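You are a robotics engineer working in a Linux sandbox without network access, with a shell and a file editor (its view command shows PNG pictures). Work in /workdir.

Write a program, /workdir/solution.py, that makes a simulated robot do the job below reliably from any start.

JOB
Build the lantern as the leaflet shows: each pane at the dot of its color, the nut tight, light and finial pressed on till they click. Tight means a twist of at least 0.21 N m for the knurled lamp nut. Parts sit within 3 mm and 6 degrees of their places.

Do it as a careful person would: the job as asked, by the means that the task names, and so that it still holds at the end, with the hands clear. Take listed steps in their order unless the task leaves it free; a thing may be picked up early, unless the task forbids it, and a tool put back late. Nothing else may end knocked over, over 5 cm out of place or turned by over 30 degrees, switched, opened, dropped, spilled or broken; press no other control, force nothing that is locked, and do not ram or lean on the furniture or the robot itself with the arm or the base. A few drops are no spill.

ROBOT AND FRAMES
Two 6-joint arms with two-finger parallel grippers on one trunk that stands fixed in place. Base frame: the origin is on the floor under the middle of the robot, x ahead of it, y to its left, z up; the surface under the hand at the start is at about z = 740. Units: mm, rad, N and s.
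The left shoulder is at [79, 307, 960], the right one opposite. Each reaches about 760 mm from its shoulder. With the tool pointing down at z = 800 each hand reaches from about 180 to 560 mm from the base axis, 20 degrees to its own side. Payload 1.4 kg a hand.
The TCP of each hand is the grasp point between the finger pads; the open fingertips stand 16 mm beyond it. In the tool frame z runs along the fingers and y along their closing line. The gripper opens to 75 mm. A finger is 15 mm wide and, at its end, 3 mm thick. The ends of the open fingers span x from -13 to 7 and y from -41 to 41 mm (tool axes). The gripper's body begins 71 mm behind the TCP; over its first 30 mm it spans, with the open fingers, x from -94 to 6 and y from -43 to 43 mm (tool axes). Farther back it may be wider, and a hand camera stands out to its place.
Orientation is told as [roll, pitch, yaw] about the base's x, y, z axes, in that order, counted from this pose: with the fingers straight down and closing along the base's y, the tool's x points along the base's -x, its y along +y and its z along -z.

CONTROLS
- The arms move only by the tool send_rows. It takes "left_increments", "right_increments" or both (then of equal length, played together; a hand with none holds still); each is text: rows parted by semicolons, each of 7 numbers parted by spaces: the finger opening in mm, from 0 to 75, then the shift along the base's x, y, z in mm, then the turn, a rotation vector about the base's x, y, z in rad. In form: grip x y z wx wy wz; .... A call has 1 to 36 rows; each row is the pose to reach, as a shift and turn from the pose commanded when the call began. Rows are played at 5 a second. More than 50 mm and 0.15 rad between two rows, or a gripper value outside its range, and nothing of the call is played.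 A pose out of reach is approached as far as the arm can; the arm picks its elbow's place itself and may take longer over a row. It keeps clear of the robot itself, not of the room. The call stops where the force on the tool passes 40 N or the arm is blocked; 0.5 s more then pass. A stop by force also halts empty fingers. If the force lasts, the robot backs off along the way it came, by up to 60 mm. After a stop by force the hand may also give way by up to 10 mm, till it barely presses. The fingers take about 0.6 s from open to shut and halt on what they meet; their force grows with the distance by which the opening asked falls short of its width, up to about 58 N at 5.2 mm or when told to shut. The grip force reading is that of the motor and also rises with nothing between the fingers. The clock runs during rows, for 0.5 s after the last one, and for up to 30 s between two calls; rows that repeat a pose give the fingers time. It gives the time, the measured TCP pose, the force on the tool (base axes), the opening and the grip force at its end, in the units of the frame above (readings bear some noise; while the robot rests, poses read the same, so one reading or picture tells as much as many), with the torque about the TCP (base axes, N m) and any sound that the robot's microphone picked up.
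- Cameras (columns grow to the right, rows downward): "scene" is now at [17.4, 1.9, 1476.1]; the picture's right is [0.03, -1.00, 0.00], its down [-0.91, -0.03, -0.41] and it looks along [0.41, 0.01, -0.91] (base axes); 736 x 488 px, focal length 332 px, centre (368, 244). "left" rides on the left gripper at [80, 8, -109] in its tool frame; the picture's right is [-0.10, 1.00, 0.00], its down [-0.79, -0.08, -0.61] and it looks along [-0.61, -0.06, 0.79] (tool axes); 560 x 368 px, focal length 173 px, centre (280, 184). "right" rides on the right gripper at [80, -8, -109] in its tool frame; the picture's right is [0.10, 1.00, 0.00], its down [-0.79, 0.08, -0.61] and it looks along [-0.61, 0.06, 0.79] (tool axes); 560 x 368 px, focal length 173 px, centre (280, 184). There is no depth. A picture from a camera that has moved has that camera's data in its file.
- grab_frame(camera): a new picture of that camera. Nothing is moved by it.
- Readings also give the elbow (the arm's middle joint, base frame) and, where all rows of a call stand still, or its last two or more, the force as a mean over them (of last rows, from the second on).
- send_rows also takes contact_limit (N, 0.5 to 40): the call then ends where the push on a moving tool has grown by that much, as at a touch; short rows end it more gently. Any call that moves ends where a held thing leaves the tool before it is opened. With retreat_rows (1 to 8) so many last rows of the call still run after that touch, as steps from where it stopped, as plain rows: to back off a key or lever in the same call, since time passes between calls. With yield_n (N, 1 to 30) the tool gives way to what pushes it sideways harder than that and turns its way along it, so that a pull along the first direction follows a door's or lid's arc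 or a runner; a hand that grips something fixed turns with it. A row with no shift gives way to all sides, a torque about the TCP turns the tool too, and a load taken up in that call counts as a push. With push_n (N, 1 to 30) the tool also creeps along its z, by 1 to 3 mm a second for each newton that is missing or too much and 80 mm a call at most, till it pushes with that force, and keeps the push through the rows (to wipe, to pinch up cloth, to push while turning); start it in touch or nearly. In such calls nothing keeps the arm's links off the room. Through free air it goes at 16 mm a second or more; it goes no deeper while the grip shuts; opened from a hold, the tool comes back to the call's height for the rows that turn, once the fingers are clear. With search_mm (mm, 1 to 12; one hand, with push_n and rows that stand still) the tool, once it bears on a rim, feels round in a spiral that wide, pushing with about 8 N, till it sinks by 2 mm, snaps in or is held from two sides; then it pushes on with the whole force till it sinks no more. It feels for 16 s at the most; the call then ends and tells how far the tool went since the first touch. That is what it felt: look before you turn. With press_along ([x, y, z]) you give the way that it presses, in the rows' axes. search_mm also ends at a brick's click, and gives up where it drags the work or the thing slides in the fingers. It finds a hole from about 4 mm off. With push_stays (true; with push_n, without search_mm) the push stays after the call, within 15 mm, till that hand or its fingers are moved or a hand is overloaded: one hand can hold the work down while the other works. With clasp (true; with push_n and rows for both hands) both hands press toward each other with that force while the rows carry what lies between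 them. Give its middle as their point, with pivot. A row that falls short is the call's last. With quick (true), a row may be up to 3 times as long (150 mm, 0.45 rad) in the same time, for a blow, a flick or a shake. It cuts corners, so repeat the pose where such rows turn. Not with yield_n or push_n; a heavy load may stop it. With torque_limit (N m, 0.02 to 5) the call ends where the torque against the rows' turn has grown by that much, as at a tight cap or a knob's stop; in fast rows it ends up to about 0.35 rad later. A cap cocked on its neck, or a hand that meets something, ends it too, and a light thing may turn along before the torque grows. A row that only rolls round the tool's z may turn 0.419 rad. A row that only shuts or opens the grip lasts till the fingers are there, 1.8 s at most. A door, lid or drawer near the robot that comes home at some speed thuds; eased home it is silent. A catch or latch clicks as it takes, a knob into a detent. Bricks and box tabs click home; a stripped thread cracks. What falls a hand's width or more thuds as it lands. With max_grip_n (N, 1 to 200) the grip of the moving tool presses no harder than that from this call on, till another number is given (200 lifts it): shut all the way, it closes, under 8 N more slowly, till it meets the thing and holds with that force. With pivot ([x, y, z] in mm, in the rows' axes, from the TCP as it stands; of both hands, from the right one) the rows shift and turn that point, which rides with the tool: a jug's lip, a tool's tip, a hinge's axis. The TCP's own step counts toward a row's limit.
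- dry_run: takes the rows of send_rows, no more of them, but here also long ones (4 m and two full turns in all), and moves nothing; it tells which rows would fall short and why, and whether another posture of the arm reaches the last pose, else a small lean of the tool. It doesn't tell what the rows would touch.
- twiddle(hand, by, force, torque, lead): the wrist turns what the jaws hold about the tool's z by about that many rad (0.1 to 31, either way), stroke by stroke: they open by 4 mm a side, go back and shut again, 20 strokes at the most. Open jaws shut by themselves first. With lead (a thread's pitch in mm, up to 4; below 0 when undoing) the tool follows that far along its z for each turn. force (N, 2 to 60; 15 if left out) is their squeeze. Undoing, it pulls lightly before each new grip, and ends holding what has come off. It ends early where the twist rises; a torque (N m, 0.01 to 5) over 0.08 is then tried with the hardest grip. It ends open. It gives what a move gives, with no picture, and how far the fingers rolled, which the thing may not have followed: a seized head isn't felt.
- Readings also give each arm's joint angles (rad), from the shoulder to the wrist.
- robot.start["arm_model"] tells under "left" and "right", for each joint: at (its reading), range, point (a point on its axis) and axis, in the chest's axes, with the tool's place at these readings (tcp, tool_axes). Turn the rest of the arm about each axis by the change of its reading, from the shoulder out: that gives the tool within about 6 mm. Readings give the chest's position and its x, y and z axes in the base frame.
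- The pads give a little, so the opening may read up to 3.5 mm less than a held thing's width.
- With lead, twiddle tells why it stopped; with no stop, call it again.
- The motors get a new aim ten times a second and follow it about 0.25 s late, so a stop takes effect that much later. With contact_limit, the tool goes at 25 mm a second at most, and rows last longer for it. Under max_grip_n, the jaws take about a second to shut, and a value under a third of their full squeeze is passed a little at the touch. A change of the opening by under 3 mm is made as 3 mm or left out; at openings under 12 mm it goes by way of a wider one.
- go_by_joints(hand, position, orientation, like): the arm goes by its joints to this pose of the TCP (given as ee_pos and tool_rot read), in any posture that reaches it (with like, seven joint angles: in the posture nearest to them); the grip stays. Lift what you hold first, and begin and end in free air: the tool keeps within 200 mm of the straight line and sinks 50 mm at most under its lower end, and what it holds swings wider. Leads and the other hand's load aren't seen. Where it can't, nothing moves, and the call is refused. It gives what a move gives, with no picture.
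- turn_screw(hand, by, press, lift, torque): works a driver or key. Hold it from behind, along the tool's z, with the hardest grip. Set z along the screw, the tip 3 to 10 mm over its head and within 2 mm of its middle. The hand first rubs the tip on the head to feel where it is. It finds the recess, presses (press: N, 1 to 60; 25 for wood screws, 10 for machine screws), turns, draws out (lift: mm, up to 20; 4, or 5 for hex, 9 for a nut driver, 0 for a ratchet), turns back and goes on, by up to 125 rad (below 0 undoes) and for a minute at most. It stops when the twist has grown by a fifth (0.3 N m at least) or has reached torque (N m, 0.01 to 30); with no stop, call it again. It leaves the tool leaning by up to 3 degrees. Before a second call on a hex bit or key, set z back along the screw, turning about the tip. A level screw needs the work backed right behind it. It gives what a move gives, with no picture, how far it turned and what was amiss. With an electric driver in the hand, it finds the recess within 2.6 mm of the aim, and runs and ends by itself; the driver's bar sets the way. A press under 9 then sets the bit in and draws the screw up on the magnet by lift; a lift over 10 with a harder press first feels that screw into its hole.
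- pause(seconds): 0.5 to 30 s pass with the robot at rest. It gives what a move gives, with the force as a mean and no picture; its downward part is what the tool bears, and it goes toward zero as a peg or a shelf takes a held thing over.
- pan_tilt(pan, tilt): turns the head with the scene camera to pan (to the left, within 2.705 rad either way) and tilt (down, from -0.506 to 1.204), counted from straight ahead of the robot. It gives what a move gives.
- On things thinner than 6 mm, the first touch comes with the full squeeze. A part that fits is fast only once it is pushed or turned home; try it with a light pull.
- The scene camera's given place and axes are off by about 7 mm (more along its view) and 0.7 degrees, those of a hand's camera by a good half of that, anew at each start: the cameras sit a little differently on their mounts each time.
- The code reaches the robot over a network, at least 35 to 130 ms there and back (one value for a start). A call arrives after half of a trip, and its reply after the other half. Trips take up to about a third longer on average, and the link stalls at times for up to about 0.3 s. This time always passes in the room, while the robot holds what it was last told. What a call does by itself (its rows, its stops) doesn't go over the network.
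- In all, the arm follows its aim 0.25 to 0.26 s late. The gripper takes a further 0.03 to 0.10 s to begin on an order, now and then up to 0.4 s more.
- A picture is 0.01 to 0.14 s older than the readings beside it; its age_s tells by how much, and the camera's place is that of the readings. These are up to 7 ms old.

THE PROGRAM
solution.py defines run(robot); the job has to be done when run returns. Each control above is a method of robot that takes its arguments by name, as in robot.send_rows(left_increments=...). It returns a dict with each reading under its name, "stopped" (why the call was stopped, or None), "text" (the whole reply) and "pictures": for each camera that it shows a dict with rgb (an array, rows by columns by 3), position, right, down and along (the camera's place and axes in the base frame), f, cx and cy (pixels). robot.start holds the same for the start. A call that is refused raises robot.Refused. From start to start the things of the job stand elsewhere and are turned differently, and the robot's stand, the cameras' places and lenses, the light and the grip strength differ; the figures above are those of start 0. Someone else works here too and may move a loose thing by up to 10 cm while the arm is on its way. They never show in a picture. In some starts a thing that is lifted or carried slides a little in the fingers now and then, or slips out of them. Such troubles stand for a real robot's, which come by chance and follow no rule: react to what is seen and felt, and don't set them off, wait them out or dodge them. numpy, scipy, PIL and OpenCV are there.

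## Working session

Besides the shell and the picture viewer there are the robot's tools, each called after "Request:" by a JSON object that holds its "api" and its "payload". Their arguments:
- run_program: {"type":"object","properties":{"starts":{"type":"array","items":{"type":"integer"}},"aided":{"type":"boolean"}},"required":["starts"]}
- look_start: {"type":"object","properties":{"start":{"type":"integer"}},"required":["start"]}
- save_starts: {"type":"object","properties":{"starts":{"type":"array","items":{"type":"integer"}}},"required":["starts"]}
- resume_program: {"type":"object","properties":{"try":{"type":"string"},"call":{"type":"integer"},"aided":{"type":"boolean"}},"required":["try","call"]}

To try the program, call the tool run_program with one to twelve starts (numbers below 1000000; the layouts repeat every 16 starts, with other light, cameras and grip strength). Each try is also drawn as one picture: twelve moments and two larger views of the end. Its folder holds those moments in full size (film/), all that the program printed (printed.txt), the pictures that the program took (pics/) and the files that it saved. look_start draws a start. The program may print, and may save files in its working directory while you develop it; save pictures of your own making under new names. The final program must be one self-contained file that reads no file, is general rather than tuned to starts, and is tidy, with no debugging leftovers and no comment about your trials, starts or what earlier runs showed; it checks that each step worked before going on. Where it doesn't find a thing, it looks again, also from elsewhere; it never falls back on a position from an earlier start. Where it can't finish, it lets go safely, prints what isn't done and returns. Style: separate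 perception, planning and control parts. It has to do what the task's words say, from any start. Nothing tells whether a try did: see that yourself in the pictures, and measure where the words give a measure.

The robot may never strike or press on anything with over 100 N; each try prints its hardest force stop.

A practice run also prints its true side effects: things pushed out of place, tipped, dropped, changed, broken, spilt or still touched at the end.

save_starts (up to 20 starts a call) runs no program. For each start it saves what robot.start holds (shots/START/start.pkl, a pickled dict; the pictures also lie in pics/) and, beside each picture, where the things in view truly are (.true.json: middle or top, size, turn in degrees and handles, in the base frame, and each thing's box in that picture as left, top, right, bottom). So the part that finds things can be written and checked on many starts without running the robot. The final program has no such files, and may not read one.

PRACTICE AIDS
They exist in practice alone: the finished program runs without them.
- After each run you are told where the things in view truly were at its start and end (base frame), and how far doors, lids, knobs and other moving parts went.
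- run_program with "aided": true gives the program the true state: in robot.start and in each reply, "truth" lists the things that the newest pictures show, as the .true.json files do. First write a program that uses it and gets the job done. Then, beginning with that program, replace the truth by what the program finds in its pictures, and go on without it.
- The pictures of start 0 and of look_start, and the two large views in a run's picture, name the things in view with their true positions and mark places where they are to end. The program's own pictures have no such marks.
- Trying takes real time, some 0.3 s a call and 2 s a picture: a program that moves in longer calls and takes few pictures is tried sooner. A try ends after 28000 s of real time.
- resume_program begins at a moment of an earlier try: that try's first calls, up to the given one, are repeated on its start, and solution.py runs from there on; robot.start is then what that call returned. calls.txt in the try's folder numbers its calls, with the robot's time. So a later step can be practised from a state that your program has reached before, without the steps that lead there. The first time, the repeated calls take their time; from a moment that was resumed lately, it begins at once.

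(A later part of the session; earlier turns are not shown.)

```bash
cd /workdir; cat dev/p6_plan.py dev/p7_control.py
```

```text
# =============================================================================
# Planning: what is where, free paths, grips and viewpoints.
# =============================================================================

class Thing:
    """A part or a fixture, and where it is believed to be."""

    def __init__(self, kind, pose, name=None, shape=None):
        self.kind, self.pose, self.name = kind, pose, name or kind
        self.shape = shape or SHAPES[kind]

    @property
    def middle(self):
        return apply(self.pose, self.shape.middle)


class World:
    """Everything the arms have to keep clear of."""

    FAR = 40.0
    NOBODY = np.zeros((0, 3)), np.zeros(0)

    def __init__(self):
        stand = Shape().box((-200, -400, 600), (160, 400, 895))
        self.things = [Thing("stand", np.eye(4), shape=stand)]
        self.arms = []

    def standing(self, ignore=()):
        """The things that are not in a hand."""
        held = [arm.load for arm in self.arms]
        return [thing for thing in self.things if thing not in held and thing not in ignore]

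    def of_kind(self, kind):
        return [thing for thing in self.things if thing.kind == kind]

    def other(self, arm):
        return next(candidate for candidate in self.arms if candidate is not arm)

    @staticmethod
    def arm_balls(arm, angles, gap, load=None):
        """Centres (poses x balls x 3) and radii of balls that fill the arm; load is (shape, pose in tool)."""
        tool, joints = arm.model.chain(np.atleast_2d(angles))
        balls = Hand.balls(round(gap))
        if load:
            balls = np.vstack([balls, np.c_[apply(load[1], load[0].balls[:, :3]), load[0].balls[:, 3]]])
        hand = balls[:, :3] @ tool[:, :3, :3].transpose(0, 2, 1) + tool[:, None, :3, 3]
        links = [joints[:, 2] + share * (joints[:, 3] - joints[:, 2]) for share in (0.0, 0.25, 0.5, 0.75, 1.0)]
        return np.concatenate([hand, np.stack(links + [joints[:, 4]], axis=1)], axis=1), np.r_[balls[:, 3], [50] * 5, 45]

    def room(self, arm, angles, gap, load=None, ignore=(), others=None):
        """The least clearance of the arm at each set of joint angles.

        others are balls (centres, radii) that take the place of the other arm as it stands.
        """
        centres, radii = self.arm_balls(arm, angles, gap, load)
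        gaps = np.minimum(centres[..., 2] - TABLE - radii, self.FAR)
        extent = (centres - radii[:, None]).min(axis=(0, 1)), (centres + radii[:, None]).max(axis=(0, 1))
        for thing in self.standing(ignore):
            corners = apply(thing.pose, thing.shape.corners)
            if np.any(corners.min(axis=0) > extent[1] + self.FAR) or np.any(corners.max(axis=0) < extent[0] - self.FAR):
                continue
            local = apply(inverse(thing.pose), centres)
            low, high = thing.shape.bounds
            boxed = np.linalg.norm(np.maximum(np.maximum(low - local, local - high), 0), axis=-1)
            near = boxed - radii < gaps
            if near.any():
                distance = np.maximum(thing.shape.clearance(local[near]), np.where(boxed > 0, boxed, -1e6)[near])
                gaps[near] = np.minimum(gaps[near], distance - np.broadcast_to(radii, near.shape)[near])
        room = gaps.min(axis=1)
        if others is None:
            other = self.other(arm)
            others = self.arm_balls(other, other.angles, other.gap, other.carried)
        points, sizes = others[0].reshape(-1, 3), np.broadcast_to(others[1], others[0].shape[:-1]).ravel()
        near = np.all((points + sizes[:, None] > extent[0] - self.FAR) & (points - sizes[:, None] < extent[1] + self.FAR), axis=1)
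        if near.any():
            points, sizes = points[near], sizes[near]
            room = np.minimum(room, [(cdist(pose, points) - sizes - radii[:, None]).min() for pose in centres])
        return room

    def hidden(self, points, eye, ignore=()):
        """Which points are hidden from eye by the things that stand about."""
        hidden = np.zeros(len(points), bool)
        for thing in self.standing(ignore):
            back = inverse(thing.pose)
            hidden |= thing.shape.hides(apply(back, points), apply(back, eye), 0.0)
        return hidden


def column(pose, rise, spacing=15.0):
    """The pose and copies of it straight above, up to rise."""
    return np.array([shifted(pose, UP * z) for z in np.linspace(0, rise, math.ceil(rise / spacing) + 1)])


def plan_route(world, arm, goal, gap, wanted=18.0):
    """A finely sampled path of joint angles from where the arm is to the tool pose goal, or None."""
    rng = np.random.default_rng(0)
    root = arm.model.linkage.root
    vias = [tool_pose(root + heading(turn) * rng.uniform(180, 480) + UP * rng.uniform(0, 170),
                      turn + rng.uniform(-1, 1), rng.uniform(0, 1.1))
            for turn in arm.side * rng.uniform(-1.3, 1.1, 60)]
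    nodes, margin = arm.model.joints(np.concatenate([[goal], column(arm.pose, 210, 35)[1:], column(goal, 210, 35)[1:], vias]))
    if margin[0] < 0:
        return None
    nodes = np.vstack([arm.angles, nodes[:1], nodes[1:][margin[1:] > 0.08]])
    room = world.room(arm, nodes, gap, arm.carried)
    keep = (room > np.minimum(wanted, room[:2].min())) | (np.arange(len(nodes)) < 2)
    nodes, room = nodes[keep], room[keep]
    marks = np.c_[arm.model.tool(nodes)[:, :3, 3], 150 * nodes]
    cost = cdist(marks, marks) + 40
    legs = {}
    for _ in range(80):
        distance, previous = dijkstra(cost, indices=1, return_predecessors=True)
        if not np.isfinite(distance[0]):
            break
        stops = [0]
        while stops[-1] != 1:
            stops.append(previous[stops[-1]])
        for a, b in zip(stops, stops[1:]):
            if (a, b) not in legs:
                leg = np.linspace(nodes[a], nodes[b], math.ceil(cost[a, b] / 18) + 1)
                tips = arm.model.tool(leg)[:, :3, 3]
                needed = np.min([room[end] - 1.5 + 0.1 * np.linalg.norm((tips - marks[end, :3])[:, :2], axis=1)
                                 for end in (0, 1)], axis=0)
                if np.any(world.room(arm, leg, gap, arm.carried) < np.minimum(needed, wanted)):
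                    cost[a, b] = cost[b, a] = np.inf
                    break
                legs[a, b] = leg
        else:
            return [legs[pair] for pair in zip(stops, stops[1:])]
    return None


class Grip:
    """A way to hold a part: the tool's pose in the part's axes."""

    PINCH = np.array([0.0, 0.0, 10.0])

    def __init__(self, pose, width, cost=0.0):
        self.pose, self.width, self.cost = pose, width, cost
        self.opening = min(width + 22, Hand.OPEN)


@functools.lru_cache
def grips_of(kind):
    handling = HANDLING[kind]
    yaws = (30 * DEG, 90 * DEG) if kind == "post" else (0.0,)
    grips = [Grip(tool_pose(UP * height, yaw, tilt * DEG) @ frame(-Grip.PINCH), handling.width, abs(tilt - handling.tilt) / 40)
             for height in handling.heights for yaw in yaws for tilt in range(-60, 125, 5)]
    return sorted(grips, key=lambda grip: grip.cost)


def best_reach(world, arm, thing, pose, grip, rise, turns=None):
    """The cheapest (cost, tool pose) to have the thing at pose in this grip and to go up by rise, or None."""
    turns = turns or HANDLING[thing.kind].turns
    tools = pose @ np.array([upright((0, 0, 0), k * 2 * math.pi / turns) for k in range(turns)]) @ grip.pose
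    angles, margin = arm.model.joints(np.stack([tools, frame(UP * rise) @ tools]))
    margin = margin.min(axis=0)
    costs = 4 * np.maximum(0, 0.35 - margin) + 0.15 * (angles[0, :, 4:] ** 2).sum(axis=1)
    best = None
    for k in np.argsort(costs):
        if margin[k] > 0.08 and (best is None or costs[k] < best[0]):
            path = arm.model.joints(column(shifted(tools[k], UP * 4), rise - 4))[0]
            room = world.room(arm, path, grip.opening, ignore=[thing], others=World.NOBODY)
            cost = costs[k] + 0.1 * max(0, 14 - room[1:].min())
            if room.min() > 3.5 and (best is None or cost < best[0]):
                best = cost, tools[k]
    return best


def viewpoints(world, arm, points, rays, distances, subjects=(), others=None, blockers=()):
    """Tool poses from which the hand's camera sees the points, best first.

    rays are the wanted (azimuth, depression, cost) of the line of sight; blockers are further
    (shape, pose) that may hide the points.
    """
    target, mount = points.mean(axis=0), arm.model.mount()
    tools, costs = [], []
    for (turn, down, cost), distance in itertools.product(rays, distances):
        eye = target - (heading(turn) * math.cos(down) - UP * math.sin(down)) * distance
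        for aside, above in itertools.product((-0.7, -0.35, 0.0, 0.35, 0.7), (0.25, 0.5)):
            tool = tool_pose((0, 0, 0), turn + aside, 53 * DEG - down + above)
            tools.append(shifted(tool, eye - tool[:3, :3] @ mount[:3, 3]))
            costs.append(cost + distance / 100 + 0.3 * abs(aside))
    tools = np.array(tools)
    angles, margin = arm.model.joints(tools)
    costs = np.array(costs) + 4 * np.maximum(0, 0.25 - margin) + 0.2 * np.abs(angles - arm.angles).max(axis=1)
    for k in np.argsort(costs):
        if margin[k] > 0.08 and sees(world, arm, tools[k], points, subjects, blockers) \
                and world.room(arm, angles[k], arm.gap, arm.carried, others=others)[0] > 22:
            yield tools[k]


def sees(world, arm, tool, points, subjects=(), blockers=(), share=0.8):
    """Whether the hand's camera, with the tool at this pose, has most of the points in view."""
    camera = tool @ arm.model.mount()
    local = apply(inverse(camera), points)
    hidden = np.any(np.abs(local[:, :2]) > local[:, 2:] * (1.3, 0.85), axis=1)
    for shape, pose in [(Hand.shape(arm.side, round(arm.gap)), tool), *blockers]:
        if hidden.mean() <= 1 - share:
            hidden |= shape.hides(apply(inverse(pose), points), apply(inverse(pose), camera[:3, 3]), 3.0)
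    return hidden.mean() <= 1 - share and (hidden | world.hidden(points, camera[:3, 3], subjects)).mean() <= 1 - share


# =============================================================================
# Control: the link to the robot, and the arms.
# =============================================================================

class Link:
    """Passes calls to the robot and keeps its latest readings."""

    def __init__(self, robot):
        self.robot, self.readings = robot, robot.start

    def call(self, control, **arguments):
        self.readings = getattr(self.robot, control)(**arguments)
        return self.readings

    def picture(self, camera):
        return View(self.robot.grab_frame(camera=camera)["pictures"][camera])


class Arm:
    """One arm. Poses are true ones; joint angles are as the motors read them."""

    LEAD = np.array([10, 14, 14, 26, 16, 16]) * 1e-3
    MOST_ROWS = 26

    def __init__(self, link, name):
        self.link, self.name, self.side = link, name, SIDES[name]
        self.model = Calibration(self.side, link.readings["chest position"])
        self.grip = min(self.gap, Hand.OPEN)
        self.load, self.in_tool = None, None
        self.told_mount = inverse(self.read_pose) @ View(link.readings["pictures"][name]).told

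    def reading(self, key):
        return self.link.readings[f"{self.name}_{key}"]

    @property
    def read_pose(self):
        return frame(self.reading("ee_pos"), Rotation.from_euler("xyz", self.reading("tool_rot")).as_matrix() @ TOOL_DOWN)

    @property
    def angles(self):
        return self.model.linkage.joints(self.read_pose)[0]

    @property
    def pose(self):
        return self.model.tool(self.angles)

    @property
    def gap(self):
        return float(self.reading("finger_gap"))

    @property
    def carried(self):
        return (self.load.shape, self.in_tool) if self.load else None

    def picture(self):
        view = self.link.picture(self.name)
        view.angles = self.model.linkage.joints(view.told @ inverse(self.told_mount))[0]
        view.tool = self.model.tool(view.angles)
        view.pose = view.tool @ self.model.mount()
        view.blockers = [(Hand.shape(self.side, round(self.gap)), inverse(self.model.mount()), 1.5)]
        return view

    def send(self, rows, grip=None, **options):
        """Play rows of joint angles as steps from the present ones; tells why it stopped, if it did."""
        self.grip = self.grip if grip is None else float(np.clip(grip, 0, Hand.OPEN))
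        start = self.read_pose
        for poses in np.array_split(self.model.linkage.chain(rows)[0], math.ceil(len(rows) / self.MOST_ROWS)):
            text = ";".join(" ".join(f"{value:.5f}" for value in (self.grip, *difference(pose, start)))
                            for pose in poses)
            stopped = self.link.call("send_rows", **{self.name + "_increments": text}, **options)["stopped"]
            start = poses[-1]
            if stopped:
                break
        return stopped

    def follow(self, path, speed, rest=2, **options):
        """Move along a finely sampled path of joint angles at speed (mm/s), easing in and out."""
        poses = self.model.linkage.chain(path)[0]
        steps = np.array([difference(b, a) for a, b in zip(poses, poses[1:])])
        cost = np.maximum(np.linalg.norm(steps[:, :3], axis=1) / (speed / 5),
                          np.maximum(np.linalg.norm(steps[:, 3:], axis=1), np.abs(np.diff(path, axis=0)).max(axis=1))
                          / min(0.13, speed / 1000))
        progress = np.r_[0, np.cumsum(cost + 1e-9)]
        pace = np.ones(math.ceil(progress[-1]))
        if len(pace) > 2:
            pace = np.r_[0.4, pace[1:], 0.6, 0.25]
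        marks = np.r_[np.cumsum(pace) / pace.sum(), np.ones(rest)] * progress[-1]
        return self.send(np.column_stack([np.interp(marks, progress, joint) for joint in path.T]), **options)

    def glide(self, target, speed=120.0, **options):
        """Move the tool in a straight line."""
        return self.follow(self.model.joints(straight_line(self.pose, target))[0], speed, **options)

    def come_down(self, target, lead=1.0):
        """Reach a near target from above, each joint always from the same side, so that its friction repeats."""
        here, there, above = self.model.joints(np.array([self.pose, target, shifted(target, UP * 8)]))[0]
        way = above - there
        way = np.copysign(np.maximum(np.abs(way), self.LEAD * lead), way + 1e-3)
        return self.send(self.angles + there - here + way * np.array([[0.7], [1], [1], [0.6], [0.25], [0], [0], [0]]))

    def push(self, force, seconds, **options):
        """Press straight down, going on while nothing is in the way."""
        here, below = self.model.linkage.chain(self.model.joints(np.array([self.pose, shifted(self.pose, -UP * 20)]))[0])[0]
        return self.send(np.tile(self.angles, (min(self.MOST_ROWS, math.ceil(seconds * 5)), 1)), push_n=force,
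                         press_along=unit(below[:3, 3] - here[:3, 3]).round(4).tolist(), **options)

    def set_grip(self, gap, **options):
        self.send(np.tile(self.angles, (2, 1)), gap, **options)
```

```bash
cd /workdir; cat dev/x1.py; cat solution.py; cat dev/load.py dev/lib.py dev/rec.py
```

```text
"""exploration helpers"""
def fit_mount(view,cal,gap):
    shape=Shape(); full=Hand.shape(cal.side,gap); shape._edge(full.points,full.tangents)
    grid=np.array(list(itertools.product(np.arange(-8,8.1,.7),np.arange(-8,8.1,.7),np.arange(-10,10.1,2))))
    M=cal.MOUNTS[cal.side]; P=np.tile(inverse(M),(len(grid),1,1)); P[:,:3,3]-=grid
    g=grid[view.match(shape.points,shape.tangents,P).argmax()]
    return fit_edges([(view,shape,[])],lambda x:[inverse(M@frame(x[:3],x[3:]))],cal.SPREAD[12:18],np.r_[g,0,0,0],(2,1.5,1.2,1.2))
def sight(view,B,wide):
    T0=inverse(view.pose)@B; P,Tg=view.edges(BASE,T0)
    g=np.arange(-wide,wide+.1,0.5)*DEG
    H=np.array([frame(turn=(a,b,c))@T0 for a in g for b in g for c in((-.05,0,.05) if wide>4 else (0,))])
    T1=H[view.match(P[::2],Tg[::2],H).argmax()]
    f=fit_edges([(view,BASE,[])],lambda x:[nudged(T1,x)],[10,10,10,.1,.1,.1],reaches=(5,4,3,2,1.5,1.2))
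    return nudged(T1,f.values),f
def radial(arm,p): return azimuth(np.asarray(p)[:2]-arm.model.linkage.root[:2])
def jmove(arm,T,speed=200):
    q,m=arm.model.joints(T); assert m>0,('unreachable',T[:3,3],m)
    return arm.follow(np.linspace(arm.angles,q,40),speed)
def park(arm): jmove(arm,tool_pose((200,500*arm.side,1020),55*DEG*arm.side,10*DEG))
def calibrate(arm,B,note):
    r=radial(arm,B[:3,3])
    for k,(back,z,rel,tilt) in enumerate([(60,1000,0,25),(40,990,-50,25),(40,990,50,25),(0,990,0,45),(130,980,0,5),(100,930,-40,30),(100,930,40,30),(90,900,0,45),(90,900,60,15),(90,900,-60,15)]):
        h=r+rel*DEG; p=B[:3,3]-heading(r if rel==0 else r+rel*DEG*.5)*back; p[2]=z
        T=tool_pose(p,h,tilt*DEG)
        if arm.model.joints(T)[1]<0.05: note('skip',k); continue
        jmove(arm,T) if k==0 else arm.glide(T,200)
        v=arm.picture(); T,f=sight(v,B,9 if k<2 else 4)
        d=difference(v.pose@T,B); note(arm.name,k,'%.2f'%f.support[0],d[:3].round(1),(d[3:]/DEG).round(2))
        if f.support[0]>0.45: arm.model.learn(v.angles,T,B)
    T=arm.pose; arm.glide(shifted(T,UP*(1000-T[2,3])-heading(r)*30),200)
def setup(robot,bxy):
    link=Link(robot); A={h:Arm(link,h) for h in SIDES}; B=upright([*bxy,BASE_TOP])
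    for h,a in A.items():
        f=fit_mount(View(robot.start['pictures'][h]),a.model,75); a.model.set_mount(f.values,f.covariance); park(a)
    for a in A.values(): calibrate(a,B,robot.note); park(a)
    return link,A,B
def save(robot,A,B,**kw):
    pickle.dump(dict(n=robot.n,B=B,arms={h:{k:v for k,v in a.__dict__.items() if k!='link'} for h,a in A.items()},**kw),open('ck%d.pkl'%robot.n,'wb')); robot.note('checkpoint')
def restore(robot,path):
    d=pickle.load(open(path,'rb')); robot.n=d['n']; link=Link(robot); A={}
    for h,s in d['arms'].items(): A[h]=Arm.__new__(Arm); A[h].__dict__=s; A[h].link=link; s.setdefault('load',None); s.setdefault('in_tool',None)
    return link,A,d['B'],d
def cam_at(arm,target,dist,yaw,tilt,below):
    """tool pose whose camera sees target at dist, along a ray 'below' deg from the vertical"""
    T=tool_pose((0,0,0),yaw*DEG,tilt*DEG); ray=heading(yaw*DEG)*math.sin(below*DEG)-UP*math.cos(below*DEG)
    return shifted(T,np.array(target)-ray*dist-(T@arm.model.mount())[:3,3])
def hop(arm,T,z=900,speed=200):
    P=arm.pose; z=max(z,T[2,3],P[2,3]); W=[P,shifted(P,UP*(z-P[2,3])),shifted(T,UP*(z-T[2,3])),T]
    q,m=arm.model.joints(np.concatenate([straight_line(a,b) for a,b in zip(W,W[1:])]))
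    if m.min()<0.02: return 'unreachable'
    return arm.follow(q,speed)
def brief(arm,r=None):
    r=r or arm.link.readings; h=arm.name
    return 'p %s F %s T %s gap %.1f/%.0f %s'%(arm.pose[:3,3].round(1),np.round(r.get(h+'_mean force',r[h+'_wrist_force']),1),np.round(r[h+'_ft_torque'],2),arm.gap,r[h+'_grip_force'],extra(r))
def extra(r):
    return ' | '.join(l for l in r['text'].split('\n') if not l.startswith(('left_','right_','clock','chest','head','left joints','right joints')))
def hold(arm,n=3,**kw): return arm.send(np.tile(arm.angles,(n,1)),**kw)
def cam_pose(arm,cam,yaw,tilt):
    T=tool_pose((0,0,0),yaw*DEG,tilt*DEG); return shifted(T,np.array(cam)-(T@arm.model.mount())[:3,3])

def world0(A,B):
    W=World(); W.arms=list(A.values()); T=W.things
    T.append(Thing('base',B))
    for k,p in dict(light=(319.7,-183.5),cap=(234.3,-110.4),nut=(235.9,-189.3),bead=(396.2,-387),tube=(510.4,-386.2)).items(): T.append(Thing(k,upright((*p,739.5))))
    T.append(Thing('roof',upright((253.2,249.7,739.5),-30.6*DEG)))
    d=unit([-0.9,0.43,0]); T.append(Thing('finial',frame((201.5,-337,748.3),np.column_stack([np.cross(UP,d),UP,d]))))
    R=upright((448.2,200.2,739.5),-75.9*DEG); T.append(Thing('post rack',R))
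    for x in (-48,0,48):
        for y in (-24,24): T.append(Thing('post',R@upright((x,y,23.3),120*DEG)))
    R=upright((432.9,-228.2,739.5),12.2*DEG); T.append(Thing('pane rack',R))
    for k,c in enumerate('orange purple green red blue yellow'.split()): T.append(Thing('pane',R@upright((0,85-34*k,6)),c))
    T.append(Thing('leaflet',np.eye(4),shape=Shape().box((600,-420,740),(800,120,1020))))
    return W
def go(W,arm,T,gap=None,speed=220):
    gap=arm.grip if gap is None else gap
    legs=plan_route(W,arm,T,arm.gap if arm.load else max(gap,arm.gap)); assert legs,'no route'
    return arm.follow(np.vstack(legs),speed,grip=gap)
def keep(robot,A,B,W,**kw):
    pickle.dump(dict(n=robot.n,B=B,things=[(t.kind,t.pose,t.name,None if t.kind in SHAPES else t.shape) for t in W.things[1:]],arms={h:{k:(v if k!='load' or v is None else W.things.index(v)) for k,v in a.__dict__.items() if k!='link'} for h,a in A.items()},**kw),open('ck%d.pkl'%robot.n,'wb')); robot.note('checkpoint')
def back(robot,path):
    link,A,B,d=restore(robot,path); W=World(); W.arms=list(A.values()); W.things+=[Thing(*t) for t in d['things']]
    for a in A.values(): a.load=a.load and W.things[a.load]
    return link,A,B,W,d
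def tilt_of(g): return math.atan2(math.hypot(*g[:2,2]),-g[2,2])/DEG
def pick(W,arm,t,grip,tool,note,rise=50,lift=None):
    go(W,arm,shifted(tool,UP*rise),grip.opening)
    v=arm.picture(); P,f=locate([v],t,W.standing(),8,10*DEG if t.kind in('post','pane','roof') else 0)
    note('located',t.name,'%.2f'%f.support[0],f.counts,difference(P,t.pose).round(2))
    if HANDLING[t.kind].turns>6 and t.kind!='finial': tool=shifted(tool,P[:3,3]-t.pose[:3,3])
    else: tool=P@inverse(t.pose)@tool
    t.pose=P
    arm.glide(shifted(tool,UP*rise*.6),80); arm.glide(shifted(tool,UP*10),60); arm.glide(tool,25)
    v=arm.picture(); P2,f=locate([v],t,W.standing(),2); note('again','%.2f'%f.support[0],f.counts,difference(P2,P).round(2),'miss',difference(tool,arm.pose)[:3].round(1)); t.pose=P2
    arm.set_grip(0,max_grip_n=HANDLING[t.kind].squeeze); note('shut',brief(arm))
    G=inverse(arm.pose)@t.pose; G[1,3]=0; arm.load=t; arm.in_tool=G
    arm.glide(shifted(arm.pose,UP*(lift or rise)),80)
    v=arm.picture(); G2,_,f=fit_load([v],t,G,arm.model.mount(),[],W.standing()); note('in hand','%.2f'%f.support[0],f.counts,difference(G2,G).round(3),brief(arm)); arm.in_tool=G2
def plan(W,A,t,goal,rise,arms=None,tilts=None):
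    for g in grips_of(t.kind):
        if tilts and round(tilt_of(g.pose)) not in tilts: continue
        for a in arms or A.values():
            p=best_reach(W,a,t,t.pose,g,50); q=p and best_reach(W,a,t,goal,g,rise)
            if q: return a,g,p[1]
def observe(W,arm,tool,point,rise):
    o=W.other(arm); own=azimuth(point-(tool@arm.model.mount())[:3,3])
    rays=[(a,d*DEG,2.5*abs(math.cos(a-own))+abs(d-25)/30) for a in np.arange(-100,101,20)*DEG for d in (12,25,38)]
    pts=point+np.array(list(itertools.product((-12,12),(-12,12),(0,14))))
    others=W.arm_balls(arm,arm.model.joints(column(tool,rise,40))[0],max(arm.gap,40),arm.carried)
    bl=[(Hand.shape(arm.side,round(arm.gap)),tool)]
    for T in viewpoints(W,o,pts,rays,(150,190,240),W.of_kind('base'),others,bl):
        if plan_route(W,o,T,o.gap): go(W,o,T); return T[:3,3]
def measure(W,arm,marks,note):
    o=W.other(arm); M=arm.model.mount(); vs=[arm.picture(),o.picture()]; held=Thing(arm.load.kind,vs[0].tool@arm.in_tool)
    vs[1].blockers.append((Hand.shape(arm.side,round(arm.gap)),inverse(vs[1].pose)@vs[0].tool,3.0))
    rs=[register(v,marks,W.standing()+[held]) for v in vs]
    G,T,f=fit_load(vs,arm.load,arm.in_tool,M,marks,W.standing())
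    note('  seen',np.round(rs,2),np.round(f.support[:2],2),f.counts[:2],'dG',difference(G,arm.in_tool).round(2),'drift',difference(T,vs[0].tool)[:3].round(1))
    arm.in_tool=G; return T@inverse(vs[0].tool)
def align(W,arm,goal,marks,note,n=4,point=(0,0,0),tol=0.6):
    arm.come_down(goal@inverse(arm.in_tool))
    for k in range(n):
        D=measure(W,arm,marks,note); P=D@arm.pose@arm.in_tool
        if HANDLING[arm.load.kind].turns>6 and arm.load.kind!='roof': goal=upright(goal[:3,3],yaw_of(P))
        e=apply(P,point)-apply(goal,point); note('align',e.round(2),(difference(P,goal)[3:]/DEG).round(1))
        if length(e[:2])<tol or k==n-1: break
        arm.come_down(inverse(D)@goal@inverse(arm.in_tool))
    return D
def release(W,arm,note,rise=50,by=14):
    t=arm.load; t.pose=arm.pose@arm.in_tool; arm.set_grip(min(75,arm.gap+by+3),max_grip_n=200); arm.load=None; arm.glide(shifted(arm.pose,UP*rise),80)
def bring(W,arm,goal,entry,marks,note,point=(0,0,0),turns=None,hover=5):
    t=arm.load; c,tool=best_reach(W,arm,t,goal,Grip(inverse(arm.in_tool),HANDLING[t.kind].width),entry+20,turns); goal=tool@arm.in_tool
    goal=upright(goal[:3,3],yaw_of(goal))
    try: go(W,arm,shifted(tool,UP*(entry+25)))
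    except AssertionError: home(W,W.other(arm)); go(W,arm,shifted(tool,UP*(entry+25)))
    note('obs',observe(W,arm,shifted(tool,UP*(entry+hover)),apply(shifted(goal,UP*entry),point),20))
    arm.glide(shifted(tool,UP*(entry+hover+5)),60)
    return goal,align(W,arm,shifted(goal,UP*(entry+hover)),marks,note,4,point)
def home(W,arm): go(W,arm,tool_pose((260,330*arm.side,1030),0,30*DEG))
def where(arm,D,goal): return (D@arm.pose@arm.in_tool)[:3,3]-goal[:3,3]
def heard(link): return [l for l in link.readings['text'].split('\n') if l.startswith('heard')]
def lantern(W): return [t for t in W.things if t.kind=='base' or getattr(t,'fitted',False) or t.name.startswith('+')]
def move_lantern(W,M):
    b=W.of_kind('base')[0]; P=M@b.pose; P=upright((*P[:2,3],b.pose[2,3]),yaw_of(P)); M=P@inverse(b.pose)
    for t in lantern(W): t.pose=M@t.pose
    return M
def install(W,A,t,local,entry,note,arms=None,point=(0,0,0),marks=None,force=5,tilts=None,lift=None,stop=False):
    base=W.of_kind('base')[0]; goal=base.pose@local
    if not any(a.load for a in A.values()):
        arm,g,tool=plan(W,A,t,goal,entry+20,arms,tilts); note('PLAN',t.name,arm.name,tilt_of(g.pose))
        if plan_route(W,arm,shifted(tool,UP*50),g.opening) is None: home(W,W.other(arm))
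        pick(W,arm,t,g,tool,note,50,lift)
    arm=[a for a in A.values() if a.load][0]
    marks=[base]+(marks or [])
    goal,D=bring(W,arm,goal,entry,marks,note,point)
    if stop: return arm,goal,D
    return finish(W,arm,goal,D,entry,marks,note,point,force)
def finish(W,arm,goal,D,entry,marks,note,point=(0,0,0),force=5):
    t=arm.load
    for attempt in range(4):
        z=entry+5
        while True:
            arm.push(force,min(5.2,z/15+0.8)); w=where(arm,D,goal); note('push',w.round(1),brief(arm))
            if w[2]>z-3 or w[2]<1.5: break
            z=w[2]
        if w[2]<2.5: break
        arm.picture(); W.other(arm).picture()
        if w[2]<entry-35: break
        arm.glide(shifted(arm.pose,UP*(entry+8-w[2])),40); D=align(W,arm,shifted(goal,UP*(entry+5)),marks,note,4,point)
    arm.picture(); W.other(arm).picture()
    release(W,arm,note,max(50,min(entry+10,120) if t.kind in('light','tube') else 0)); t.pose=goal; t.name='+'+t.name
    move_lantern(W,inverse(D)); v=arm.picture(); P,f=locate([v],W.of_kind('base')[0],W.standing(),6); note('base',np.round(f.support,2),difference(P,W.of_kind('base')[0].pose).round(3)); move_lantern(W,P@inverse(W.of_kind('base')[0].pose))
import sys; sys.path.insert(0,'/workdir/dev')
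from lib import *
def run(robot):
    robot=rec.Recorder(robot); note=robot.note
    link,A,B,_=restore(robot,'/workdir/runs/007_start0/ck46.pkl'); L,R=A['left'],A['right']; W=world0(A,B)
    install(W,A,W.of_kind('light')[0],np.eye(4),ROD_TIP,note,[R],force=6); keep(robot,A,B,W)
    install(W,A,W.of_kind('tube')[0],frame(UP*15.5),ROD_TIP-15.5,note,[R],force=3); keep(robot,A,B,W)
    for a,k in zip((-30,-90,30,210,90,150),(0,1,2,3,4,5)):
        install(W,A,W.of_kind('post')[k],upright(heading(a*DEG)*68,a*DEG),16,note,[L],(0,0,-16)); keep(robot,A,B,W)
import os
for _f in sorted(os.listdir('/workdir/dev')):
    if _f[0]=='p' and _f[1].isdigit() and _f.endswith('.py'):
        exec(compile(open('/workdir/dev/'+_f).read(),'/workdir/dev/'+_f,'exec'))
exec(open('/workdir/dev/geo.py').read())
exec(open('/workdir/dev/load.py').read())
exec(compile(open('/workdir/dev/x1.py').read(),'/workdir/dev/x1.py','exec'))
import rec
"""dev: recording proxy"""
import pickle,time,numpy as np
class Recorder:
    def __init__(s,robot,n=0):
        s.robot=robot; s.start=robot.start; s.Refused=robot.Refused; s.n=n; s.f=open('log.pkl','wb'); s.t=open('trace.txt','w',buffering=1); s.last=robot.start; s.t0=time.time()
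        pickle.dump(('start',n,{},robot.start),s.f)
    def note(s,*a):
        print('[%d]'%s.n,*a,file=s.t)
    def __getattr__(s,name):
        def call(**kw):
            s.n+=1
            try: r=getattr(s.robot,name)(**kw)
            except s.Refused as e:
                s.note('REFUSED',name,e); raise
            pickle.dump((name,s.n,kw,r),s.f); s.f.flush()
            if 'clock' in r: s.last=r
            if r.get('stopped'): s.note('stopped:',r['stopped'])
            for l in r.get('text','').split('\n'):
                if 'sound' in l or 'heard' in l: s.note(l)
            return r
        return call
def read(run):
    import glob
    f=open(glob.glob(f'/workdir/runs/{run}*/log.pkl')[0],'rb'); L={}
    while True:
        try: e=pickle.load(f)
        except Exception: return L
        L[e[1]]=e
```

View /workdir/start0/pics/000_scene.png

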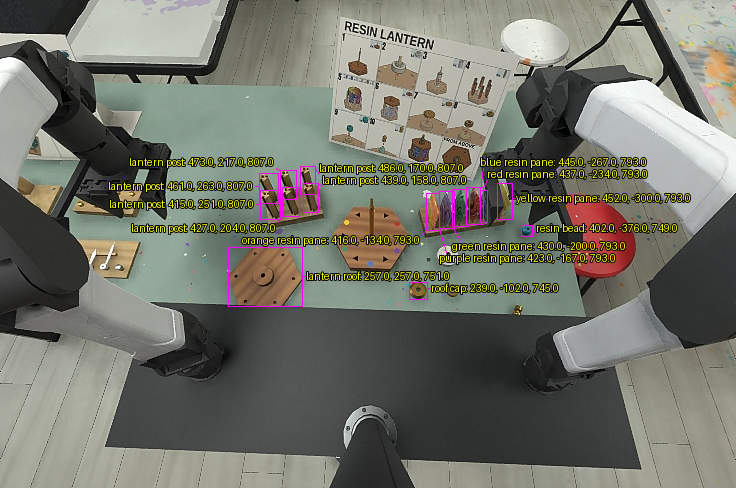

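```bash
cd /workdir; cat dev/geo.py dev/mont.py; ls runs runs/018_start0 shots/0 shots/0/pics; cat runs/018_start0/trace.txt | cut -c1-220 | head -150
```

```text
"""dev helpers: shape refinement and drawing"""
import sys,pickle,time,glob
np.set_printoptions(precision=3,suppress=True,linewidth=200)
def raw_edges(sh,eye):
    s=sh.solids; sh.solids=s[:0]
    try: return sh.edges_from(eye)
    finally: sh.solids=s
def refine_shape(make,par,free,obs,iters=5,reach=1.6,pose_sd=(5,5,5,.1,.1,.1),prior=2.0,verbose=True):
    """obs: list of [view, T_in_camera, others]; poses are refined in place"""
    par=dict(par)
    for it in range(iters):
        sh=make(**par); shp=[make(**{**par,k:par[k]+0.002}) for k in free]
        H=np.eye(len(free))/prior**2; g=np.zeros(len(free)); keep=[]; allr=[]
        for o in obs:
            v,T=o[:2]; eye=inverse(T)[:3,3]
            P,Tg=raw_edges(sh,eye); loc=apply(T,P)
            m=~sh.hides(P,eye,-0.1)&~v.blocked(loc)
            for s2,T2 in (o[2] if len(o)>2 else []):
                b=inverse(T2); m&=~s2.hides(apply(b,loc),b[:3,3],0.8)
            if m.sum()<8: keep.append(None); continue
            px=v.pixels(loc[m]); n=v.normals(loc[m],Tg[m]@T[:3,:3].T)
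            off,cl=v.find_edges(px,n,reach); w=cl/(1+(off/(0.4*reach))**2)**2/0.4**2
            Jp=np.column_stack([((v.pixels(apply(nudged(T,d),P[m]))-px)*n).sum(1)/1e-4 for d in np.eye(6)*1e-4])
            Js=[]
            for s2 in shp:
                Q=raw_edges(s2,eye)[0]
                Js.append(((v.pixels(apply(T,Q[m]))-px)*n).sum(1)/0.002 if len(Q)==len(P) else np.zeros(m.sum()))
            Js=np.column_stack(Js); Js[np.abs(Js)>50]=0
            A=np.linalg.inv(Jp.T@(Jp*w[:,None])+np.diag(1/np.array(pose_sd)**2)); Bm=Jp.T@(Js*w[:,None]); bp=Jp.T@(w*off)
            H+=Js.T@(Js*w[:,None])-Bm.T@A@Bm; g+=Js.T@(w*off)-Bm.T@A@bp; keep.append((A,Bm,bp)); allr.append(off[cl>0.5])
        d=np.linalg.solve(H,g)
        for k,x in zip(free,d): par[k]+=x
        for o,k in zip(obs,keep):
            if k: o[1]=nudged(o[1],k[0]@(k[2]-k[1]@d))
    if verbose:
        sd=np.sqrt(np.diag(np.linalg.inv(H)))
        print('mad %.3f'%np.median(np.abs(np.concatenate(allr))),' '.join('%s=%.2f(%.2f)'%(k,par[k],s) for k,s in zip(free,sd)))
    return par
def draw(view,items,sc=2,box=None,half=None,label=None):
    im=cv2.resize(view.rgb[:,:,::-1].clip(0,255).astype(np.uint8),None,fx=sc,fy=sc,interpolation=cv2.INTER_CUBIC)
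    for i,(sh,T) in enumerate(items):
        P,_=view.edges(sh,T)
        for p in view.pixels(apply(T,P)): cv2.circle(im,tuple(int(round(v)) for v in (p+0.5)*sc-0.5),1,[(255,0,255),(255,255,0),(0,0,255)][i%3],-1)
    if half:
        c=view.pixels(apply(items[0][1],items[0][0].corners.mean(0))) if box is None else np.array(box)
        c=np.clip(c,half,view.size-half).astype(int); h=np.broadcast_to(half,2); box=(c[0]-h[0],c[1]-h[1],c[0]+h[0],c[1]+h[1])
    im=im if box is None else im[box[1]*sc:box[3]*sc,box[0]*sc:box[2]*sc].copy()
    if label: cv2.putText(im,str(label),(3,14),0,0.5,(0,255,255),1)
    return im
def sheet(name,ims,cols):
    h=max(t.shape[0] for t in ims); w=max(t.shape[1] for t in ims); rows=-(-len(ims)//cols)
    W=np.zeros((h*rows,w*cols,3),np.uint8)
    for i,t in enumerate(ims): W[i//cols*h:i//cols*h+t.shape[0],i%cols*w:i%cols*w+t.shape[1]]=t
    cv2.imwrite('/workdir/tmp/'+name+'.png',W)
def pics(run): return {e[1]:e for e in pickle.load(open(glob.glob(f'/workdir/runs/{run}/log.pkl')[0],'rb')) if e[0]=='pic'}
def views(run,A,ns=None):
    """views of a recorded run with calibrated poses"""
    import rec; out={}
    for n,e in rec.read(run).items():
        if e[0]=='grab_frame' and (ns is None or n in ns):
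            c=e[2]['camera']; v=View(e[3]['pictures'][c]); v.name=c
            if c!='scene':
                a=A[c]; v.angles=a['model'].linkage.joints(v.told@inverse(a['told_mount']))[0]; v.tool=a['model'].tool(v.angles); v.pose=v.tool@a['model'].mount()
                v.blockers=[(Hand.shape(a['side'],round(min(75,last[c+'_finger_gap']))),inverse(a['model'].mount()),1.5)]; v.readings=last
            out[n]=v
        elif 'clock' in e[3]: last=e[3]
    return out
def snap(v,shape,T,r=8,yaws=(0,),others=(),step=1.0,dz=(0,)):
    """world pose by xy search"""
    back=inverse(v.pose); P,Tg=v.edges(shape,back@T,[(s,back@p) for s,p in others]); g=np.arange(-r,r+.1,step)
    H=np.array([nudged(T,[a,b,z,0,0,c]) for a in g for b in g for c in yaws for z in dz]); return H[v.match(P,Tg,back@H).argmax()]
import sys,glob,cv2,numpy as np,pickle
sys.path.insert(0,'/workdir/dev'); import rec
# mont.py out run cols scale x0,y0,x1,y1 n1 n2 ...   (a-b = all pictures in the range)
out,run,cols,sc,box=sys.argv[1:6]; cols=int(cols); sc=float(sc)
L={n:list(e[3]['pictures'].values())[0] for n,e in rec.read(run).items() if e[0]=='grab_frame'}
T=[]
for a in sys.argv[6:]:
  b=box
  if ':' in a: a,b=a.split(':')
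  for n in ([k for k in L if int(a.split('-')[0])<=k<=int(a.split('-')[1])] if '-' in a else [int(a)]):
    im=L[n]['rgb'][:,:,::-1].copy()
    if b!='-':
        x0,y0,x1,y1=map(int,b.split(',')); im=im[y0:y1,x0:x1]
    im=cv2.resize(im,None,fx=sc,fy=sc,interpolation=cv2.INTER_CUBIC)
    cv2.putText(im,str(n),(3,16),0,0.6,(0,255,255),2); T.append(im)
h=max(t.shape[0] for t in T); w=max(t.shape[1] for t in T); rows=-(-len(T)//cols)
W=np.zeros((h*rows,w*cols,3),np.uint8)
for i,t in enumerate(T): W[i//cols*h:i//cols*h+t.shape[0],i%cols*w:i%cols*w+t.shape[1]]=t
cv2.imwrite('/workdir/tmp/'+out+'.png',W)
runs:
002_start5
003_start3
003_start5
004_start0
004_start1
004_start14
004_start3
004_start5
004_start8
005_start0
006_start0
007_start0
008_start0
009_start0
010_start0
011_start0
012_start0
013_start0
014_start0
015_start0
016_start0
017_start0
018_start0

runs/018_start0:
calls.txt
ck108.pkl
ck166.pkl
ck74.pkl
film
film.png
log.pkl
pics
printed.txt
solution.py
trace.txt

shots/0:
pics
start.pkl

shots/0/pics:
000_left.json
000_left.png
000_left.true.json
000_right.json
000_right.png
000_right.true.json
000_scene.json
000_scene.png
000_scene.true.json
[46] PLAN light right 55.0
[48] located light 0.52 [136] [ 0.8  -0.51 -0.77  0.    0.    0.  ]
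[52] again 0.69 [111] [-0.09 -0.83  0.13 -0.   -0.    0.  ] miss [-1.  -0.4 -0.2]
[53] shut p [ 319.5 -191.5  760.4] F [-0.8 -0.6  5.1] T [-0.12  0.08 -0.02] gap 48.7/58 
[55] in hand 0.68 [98] [-0.604 -0.018  2.051  0.005 -0.    -0.007] p [ 318.8 -191.5  809.3] F [ 0.1  0.2 -5.2] T [-0.07 -0.06  0.  ] gap 48.7/58 
[57] obs [ 411.418   77.95  1005.24 ]
[61]   seen [0.69 0.  ] [0.69 0.54] [103, 80] dG [-0.56 -0.42  1.13  0.01  0.01 -0.01] drift [-1.3  0.8  0.4]
[61] align [0.23 1.7  0.21] [-0.5  0.2  0. ]
[64]   seen [0.67 0.  ] [0.74 0.55] [120, 80] dG [ 0.2 -0.1 -0.1 -0.   0.   0. ] drift [-1.   0.6  0.5]
[64] align [-0.36  0.37 -0.42] [-0.   0.5  0. ]
[65] push [ 0.9 -0.7 92.9] p [357.6  -7.8 876.8] F [-0.3  0.1  3. ] T [-0.06  0.13  0.01] gap 48.7/58 
[66] push [ 1.2  1.1 16.4] p [357.9  -6.3 800.3] F [-0.4 -0.1  4.3] T [-0.13  0.12 -0.04] gap 48.7/58 
[67] push [ 1.  2. 17.] p [357.7  -5.6 800.8] F [-4.5 -5.2  7.6] T [ 0.05 -0.02  0.05] gap 48.7/58 
[74] base [0.73] [-0.607  1.808  0.352 -0.    -0.001  0.007]
[74] checkpoint
[74] PLAN tube right 59.99999999999999
[76] located tube 0.61 [133] [ 1.12  1.32 -0.45 -0.    0.    0.  ]
[80] again 0.63 [82] [ 0.61  0.49  0.16 -0.   -0.    0.  ] miss [0.4 0.1 0.2]
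[81] shut p [ 502.2 -385.9  794.2] F [ 0.  -0.2  2.7] T [0.03 0.11 0.03] gap 36.4/15 
[83] in hand 0.72 [62] [-0.616 -0.272  1.126  0.002 -0.02  -0.003] p [ 503.3 -385.6  842.4] F [ 0.  -0.2 -5.3] T [-0.03 -0.1   0.01] gap 36.4/16 
[85] obs [ 368.064  108.087 1023.305]
[89]   seen [0.81 0.  ] [0.62 0.75] [62, 60] dG [ 0.11 -0.26 -0.03  0.    0.   -0.  ] drift [-1.1  1.8 -0.5]
[89] align [-3.06  3.85  0.2 ] [ 0.1  1.  -0. ]
[92]   seen [0.74 0.  ] [0.6  0.75] [62, 57] dG [ 0.08  0.02 -0.31 -0.    0.01  0.  ] drift [-1.7  1.7  0.5]
[92] align [ 0.4  -0.66  0.31] [-0.2  0.1  0. ]
[95]   seen [0.74 0.  ] [0.62 0.67] [62, 59] dG [ 0.01 -0.04  0.41 -0.   -0.    0.  ] drift [-1.6  1.3  0.4]
[95] align [-0.02 -0.68 -0.91] [0.2 0.  0. ]
[98]   seen [0.78 0.  ] [0.61 0.7 ] [62, 60] dG [-0.05 -0.   -0.01 -0.   -0.01  0.  ] drift [-1.1  1.7 -0.1]
[98] align [-0.39  0.88  0.31] [0.3 0.1 0. ]
[99] push [-0.2  0.5 78.1] p [355.1  -6.1 911. ] F [-0.5  0.2  3.2] T [-0.02  0.15 -0.01] gap 36.4/15 
[100] push [ 4.1  4.3 13.5] p [358.5  -3.4 846.1] F [-0.8 -0.3  4.4] T [-0.08  0.05 -0.03] gap 36.4/15 
[101] push [ 8.6  8.8 12.5] p [361.8  -0.1 844.7] F [-4.3 -3.6  7.2] T [-0.02  0.06  0.  ] gap 36.4/15 
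[108] base [0.64] [ 3.638  5.772  0.349 -0.    -0.     0.   ]
[108] checkpoint
[108] PLAN post left 35.0
[110] located post 0.65 [122] [-4.02  3.56 -0.09  0.   -0.    0.01]
[114] again 0.61 [122] [ 0.06 -0.3  -0.52  0.   -0.   -0.02] miss [-1.  -0.4  0.4]
[115] shut p [406.1 248.4 838.4] F [-3.5 -0.   2. ] T [ 0.11  0.03 -0.01] gap 18.2/58 
[117] in hand 0.49 [130] [-1.046 -0.711  0.5    0.005  0.    -0.006] p [407.3 249.  886.2] F [-0.2 -0.8 -4.3] T [ 0.09 -0.1   0.08] gap 18.2/58 
[119] obs [ 356.375 -106.579  824.571]
[123]   seen [0.3  0.25] [0.45 0.64] [130, 96] dG [ 0.5   0.4  -1.13 -0.   -0.01  0.  ] drift [ 0.8  2.3 -2.7]
[123] align [6.98 3.58 1.93] [-0.2 -1.3 -1.4]
[126]   seen [0.31 0.28] [0.45 0.6 ] [130, 86] dG [-0.08  0.01  0.05 -0.    0.   -0.  ] drift [ 1.4  2.6 -2.9]
[126] align [-0.43  0.21 -0.06] [-0.1 -0.  -0.5]
[127] push [-0.8 -0.7 14.8] p [425.6 -27.  855.1] F [-1.2  2.5  5.8] T [ 0.17 -0.02 -0.05] gap 18.2/58 
[128] push [-1.2 -1.2 14.6] p [425.4 -27.4 854.9] F [-0.5  2.5  7.2] T [ 0.15 -0.08 -0.05] gap 18.2/58 
[134]   seen [0.3  0.25] [0.46 0.64] [138, 85] dG [ 0.15  0.47  0.16 -0.01  0.01  0.  ] drift [ 1.5  2.9 -3. ]
[134] align [ 1.14  7.26 -1.07] [ 1.6 -0.7 -0.5]
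[137]   seen [0.29 0.29] [0.46 0.58] [138, 86] dG [-0.03 -0.38 -0.38  0.   -0.01 -0.  ] drift [ 1.1  2.6 -3.5]
[137] align [ 0.78  0.06 -0.85] [ 0.1 -0.  -0.4]
[140]   seen [0.3 0.3] [0.46 0.57] [138, 86] dG [ 0.07  0.03 -0.22  0.   -0.   -0.  ] drift [ 1.1  2.4 -3.3]
[140] align [ 0.8  -0.06  0.74] [-0.2 -0.1 -0. ]
[143]   seen [0.31 0.27] [0.46 0.6 ] [139, 86] dG [-0.14  0.03  0.21 -0.   -0.   -0.  ] drift [ 1.2  2.1 -3. ]
[143] align [ 0.48 -0.88  1.03] [-0.1  0.1  0.1]
[144] push [-0.2 -0.8 14.7] p [426.1 -27.4 855. ] F [1.2 1.5 6.1] T [ 0.17 -0.08 -0.02] gap 18.2/58 
[145] push [-0.3 -1.3 14.6] p [426.1 -27.8 854.9] F [2.1 0.8 7.4] T [ 0.16 -0.03 -0.02] gap 18.2/58 
[151]   seen [0.28 0.29] [0.43 0.67] [138, 85] dG [ 0.47  0.72 -0.26 -0.01  0.01  0.  ] drift [ 1.   2.7 -3.7]
[151] align [ 0.92  7.48 -2.15] [ 1.7 -1.1 -0.5]
[154]   seen [0.31 0.28] [0.45 0.62] [138, 85] dG [-0.19 -0.58  0.21  0.01 -0.   -0.  ] drift [ 1.1  2.4 -3. ]
[154] align [ 0.97  0.19 -0.04] [ 0.2 -0.2 -0.4]
[157]   seen [0.36 0.23] [0.48 0.64] [138, 85] dG [-0.55 -0.1   0.94  0.    0.    0.  ] drift [ 2.   3.4 -1. ]
[157] align [ 0.57  1.32 -0.65] [ 0.4 -0.5  0.6]
[160]   seen [0.31 0.26] [0.5  0.57] [138, 86] dG [ 0.02  0.08 -0.29 -0.   -0.   -0.  ] drift [ 1.3  2.9 -2.8]
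[160] align [-1.53 -1.39  1.57] [-0.2  0.9 -0.5]
[161] push [-2.8  0.2 -0.9] p [425.3 -27.1 839.4] F [-0.6  1.1  2.9] T [ 0.09  0.04 -0.03] gap 18.2/58 
[166] base [0.78] [-4.436 -1.647  1.617 -0.001 -0.001 -0.007]
[166] checkpoint
[166] PLAN post left 35.0
[168] located post 0.69 [109] [-2.74  2.5  -0.39  0.    0.   -0.02]
[172] again 0.68 [121] [ 1.43  0.07 -0.71  0.    0.    0.01] miss [-0.2  0.  -1.4]
[173] shut p [451.3 253.4 839.3] F [-3.1  0.2  3.4] T [-0.02  0.11  0.05] gap 18.2/58 
[175] in hand 0.64 [132] [-0.52  -0.092  0.472  0.001  0.013 -0.005] p [453.1 253.4 885.6] F [ 0.3 -0.5 -4.2] T [-0.03 -0.06  0.07] gap 18.2/59 
[177] obs [ 337.992 -152.385  878.457]
[179] REFUSED send_rows row 1 steps farther than a row can; nothing moved
```

```bash
cd /workdir; python dev/mont.py m 018 3 1 - 68 69 102 103 124 125 129 130 159; echo
```

```text
Traceback (most recent call last):
  File "/workdir/dev/mont.py", line 11, in <module>
    im=L[n]['rgb'][:,:,::-1].copy()
       ~^^^
KeyError: 124
```

View /workdir/tmp/m.png

```text
The path /workdir/tmp/m.png does not exist. Please provide a valid path.
```

```bash
cd /workdir; python dev/mont.py m 018 3 1 - 68-69 102-103 125-130 158-163; echo
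```

```text
(no output)
```

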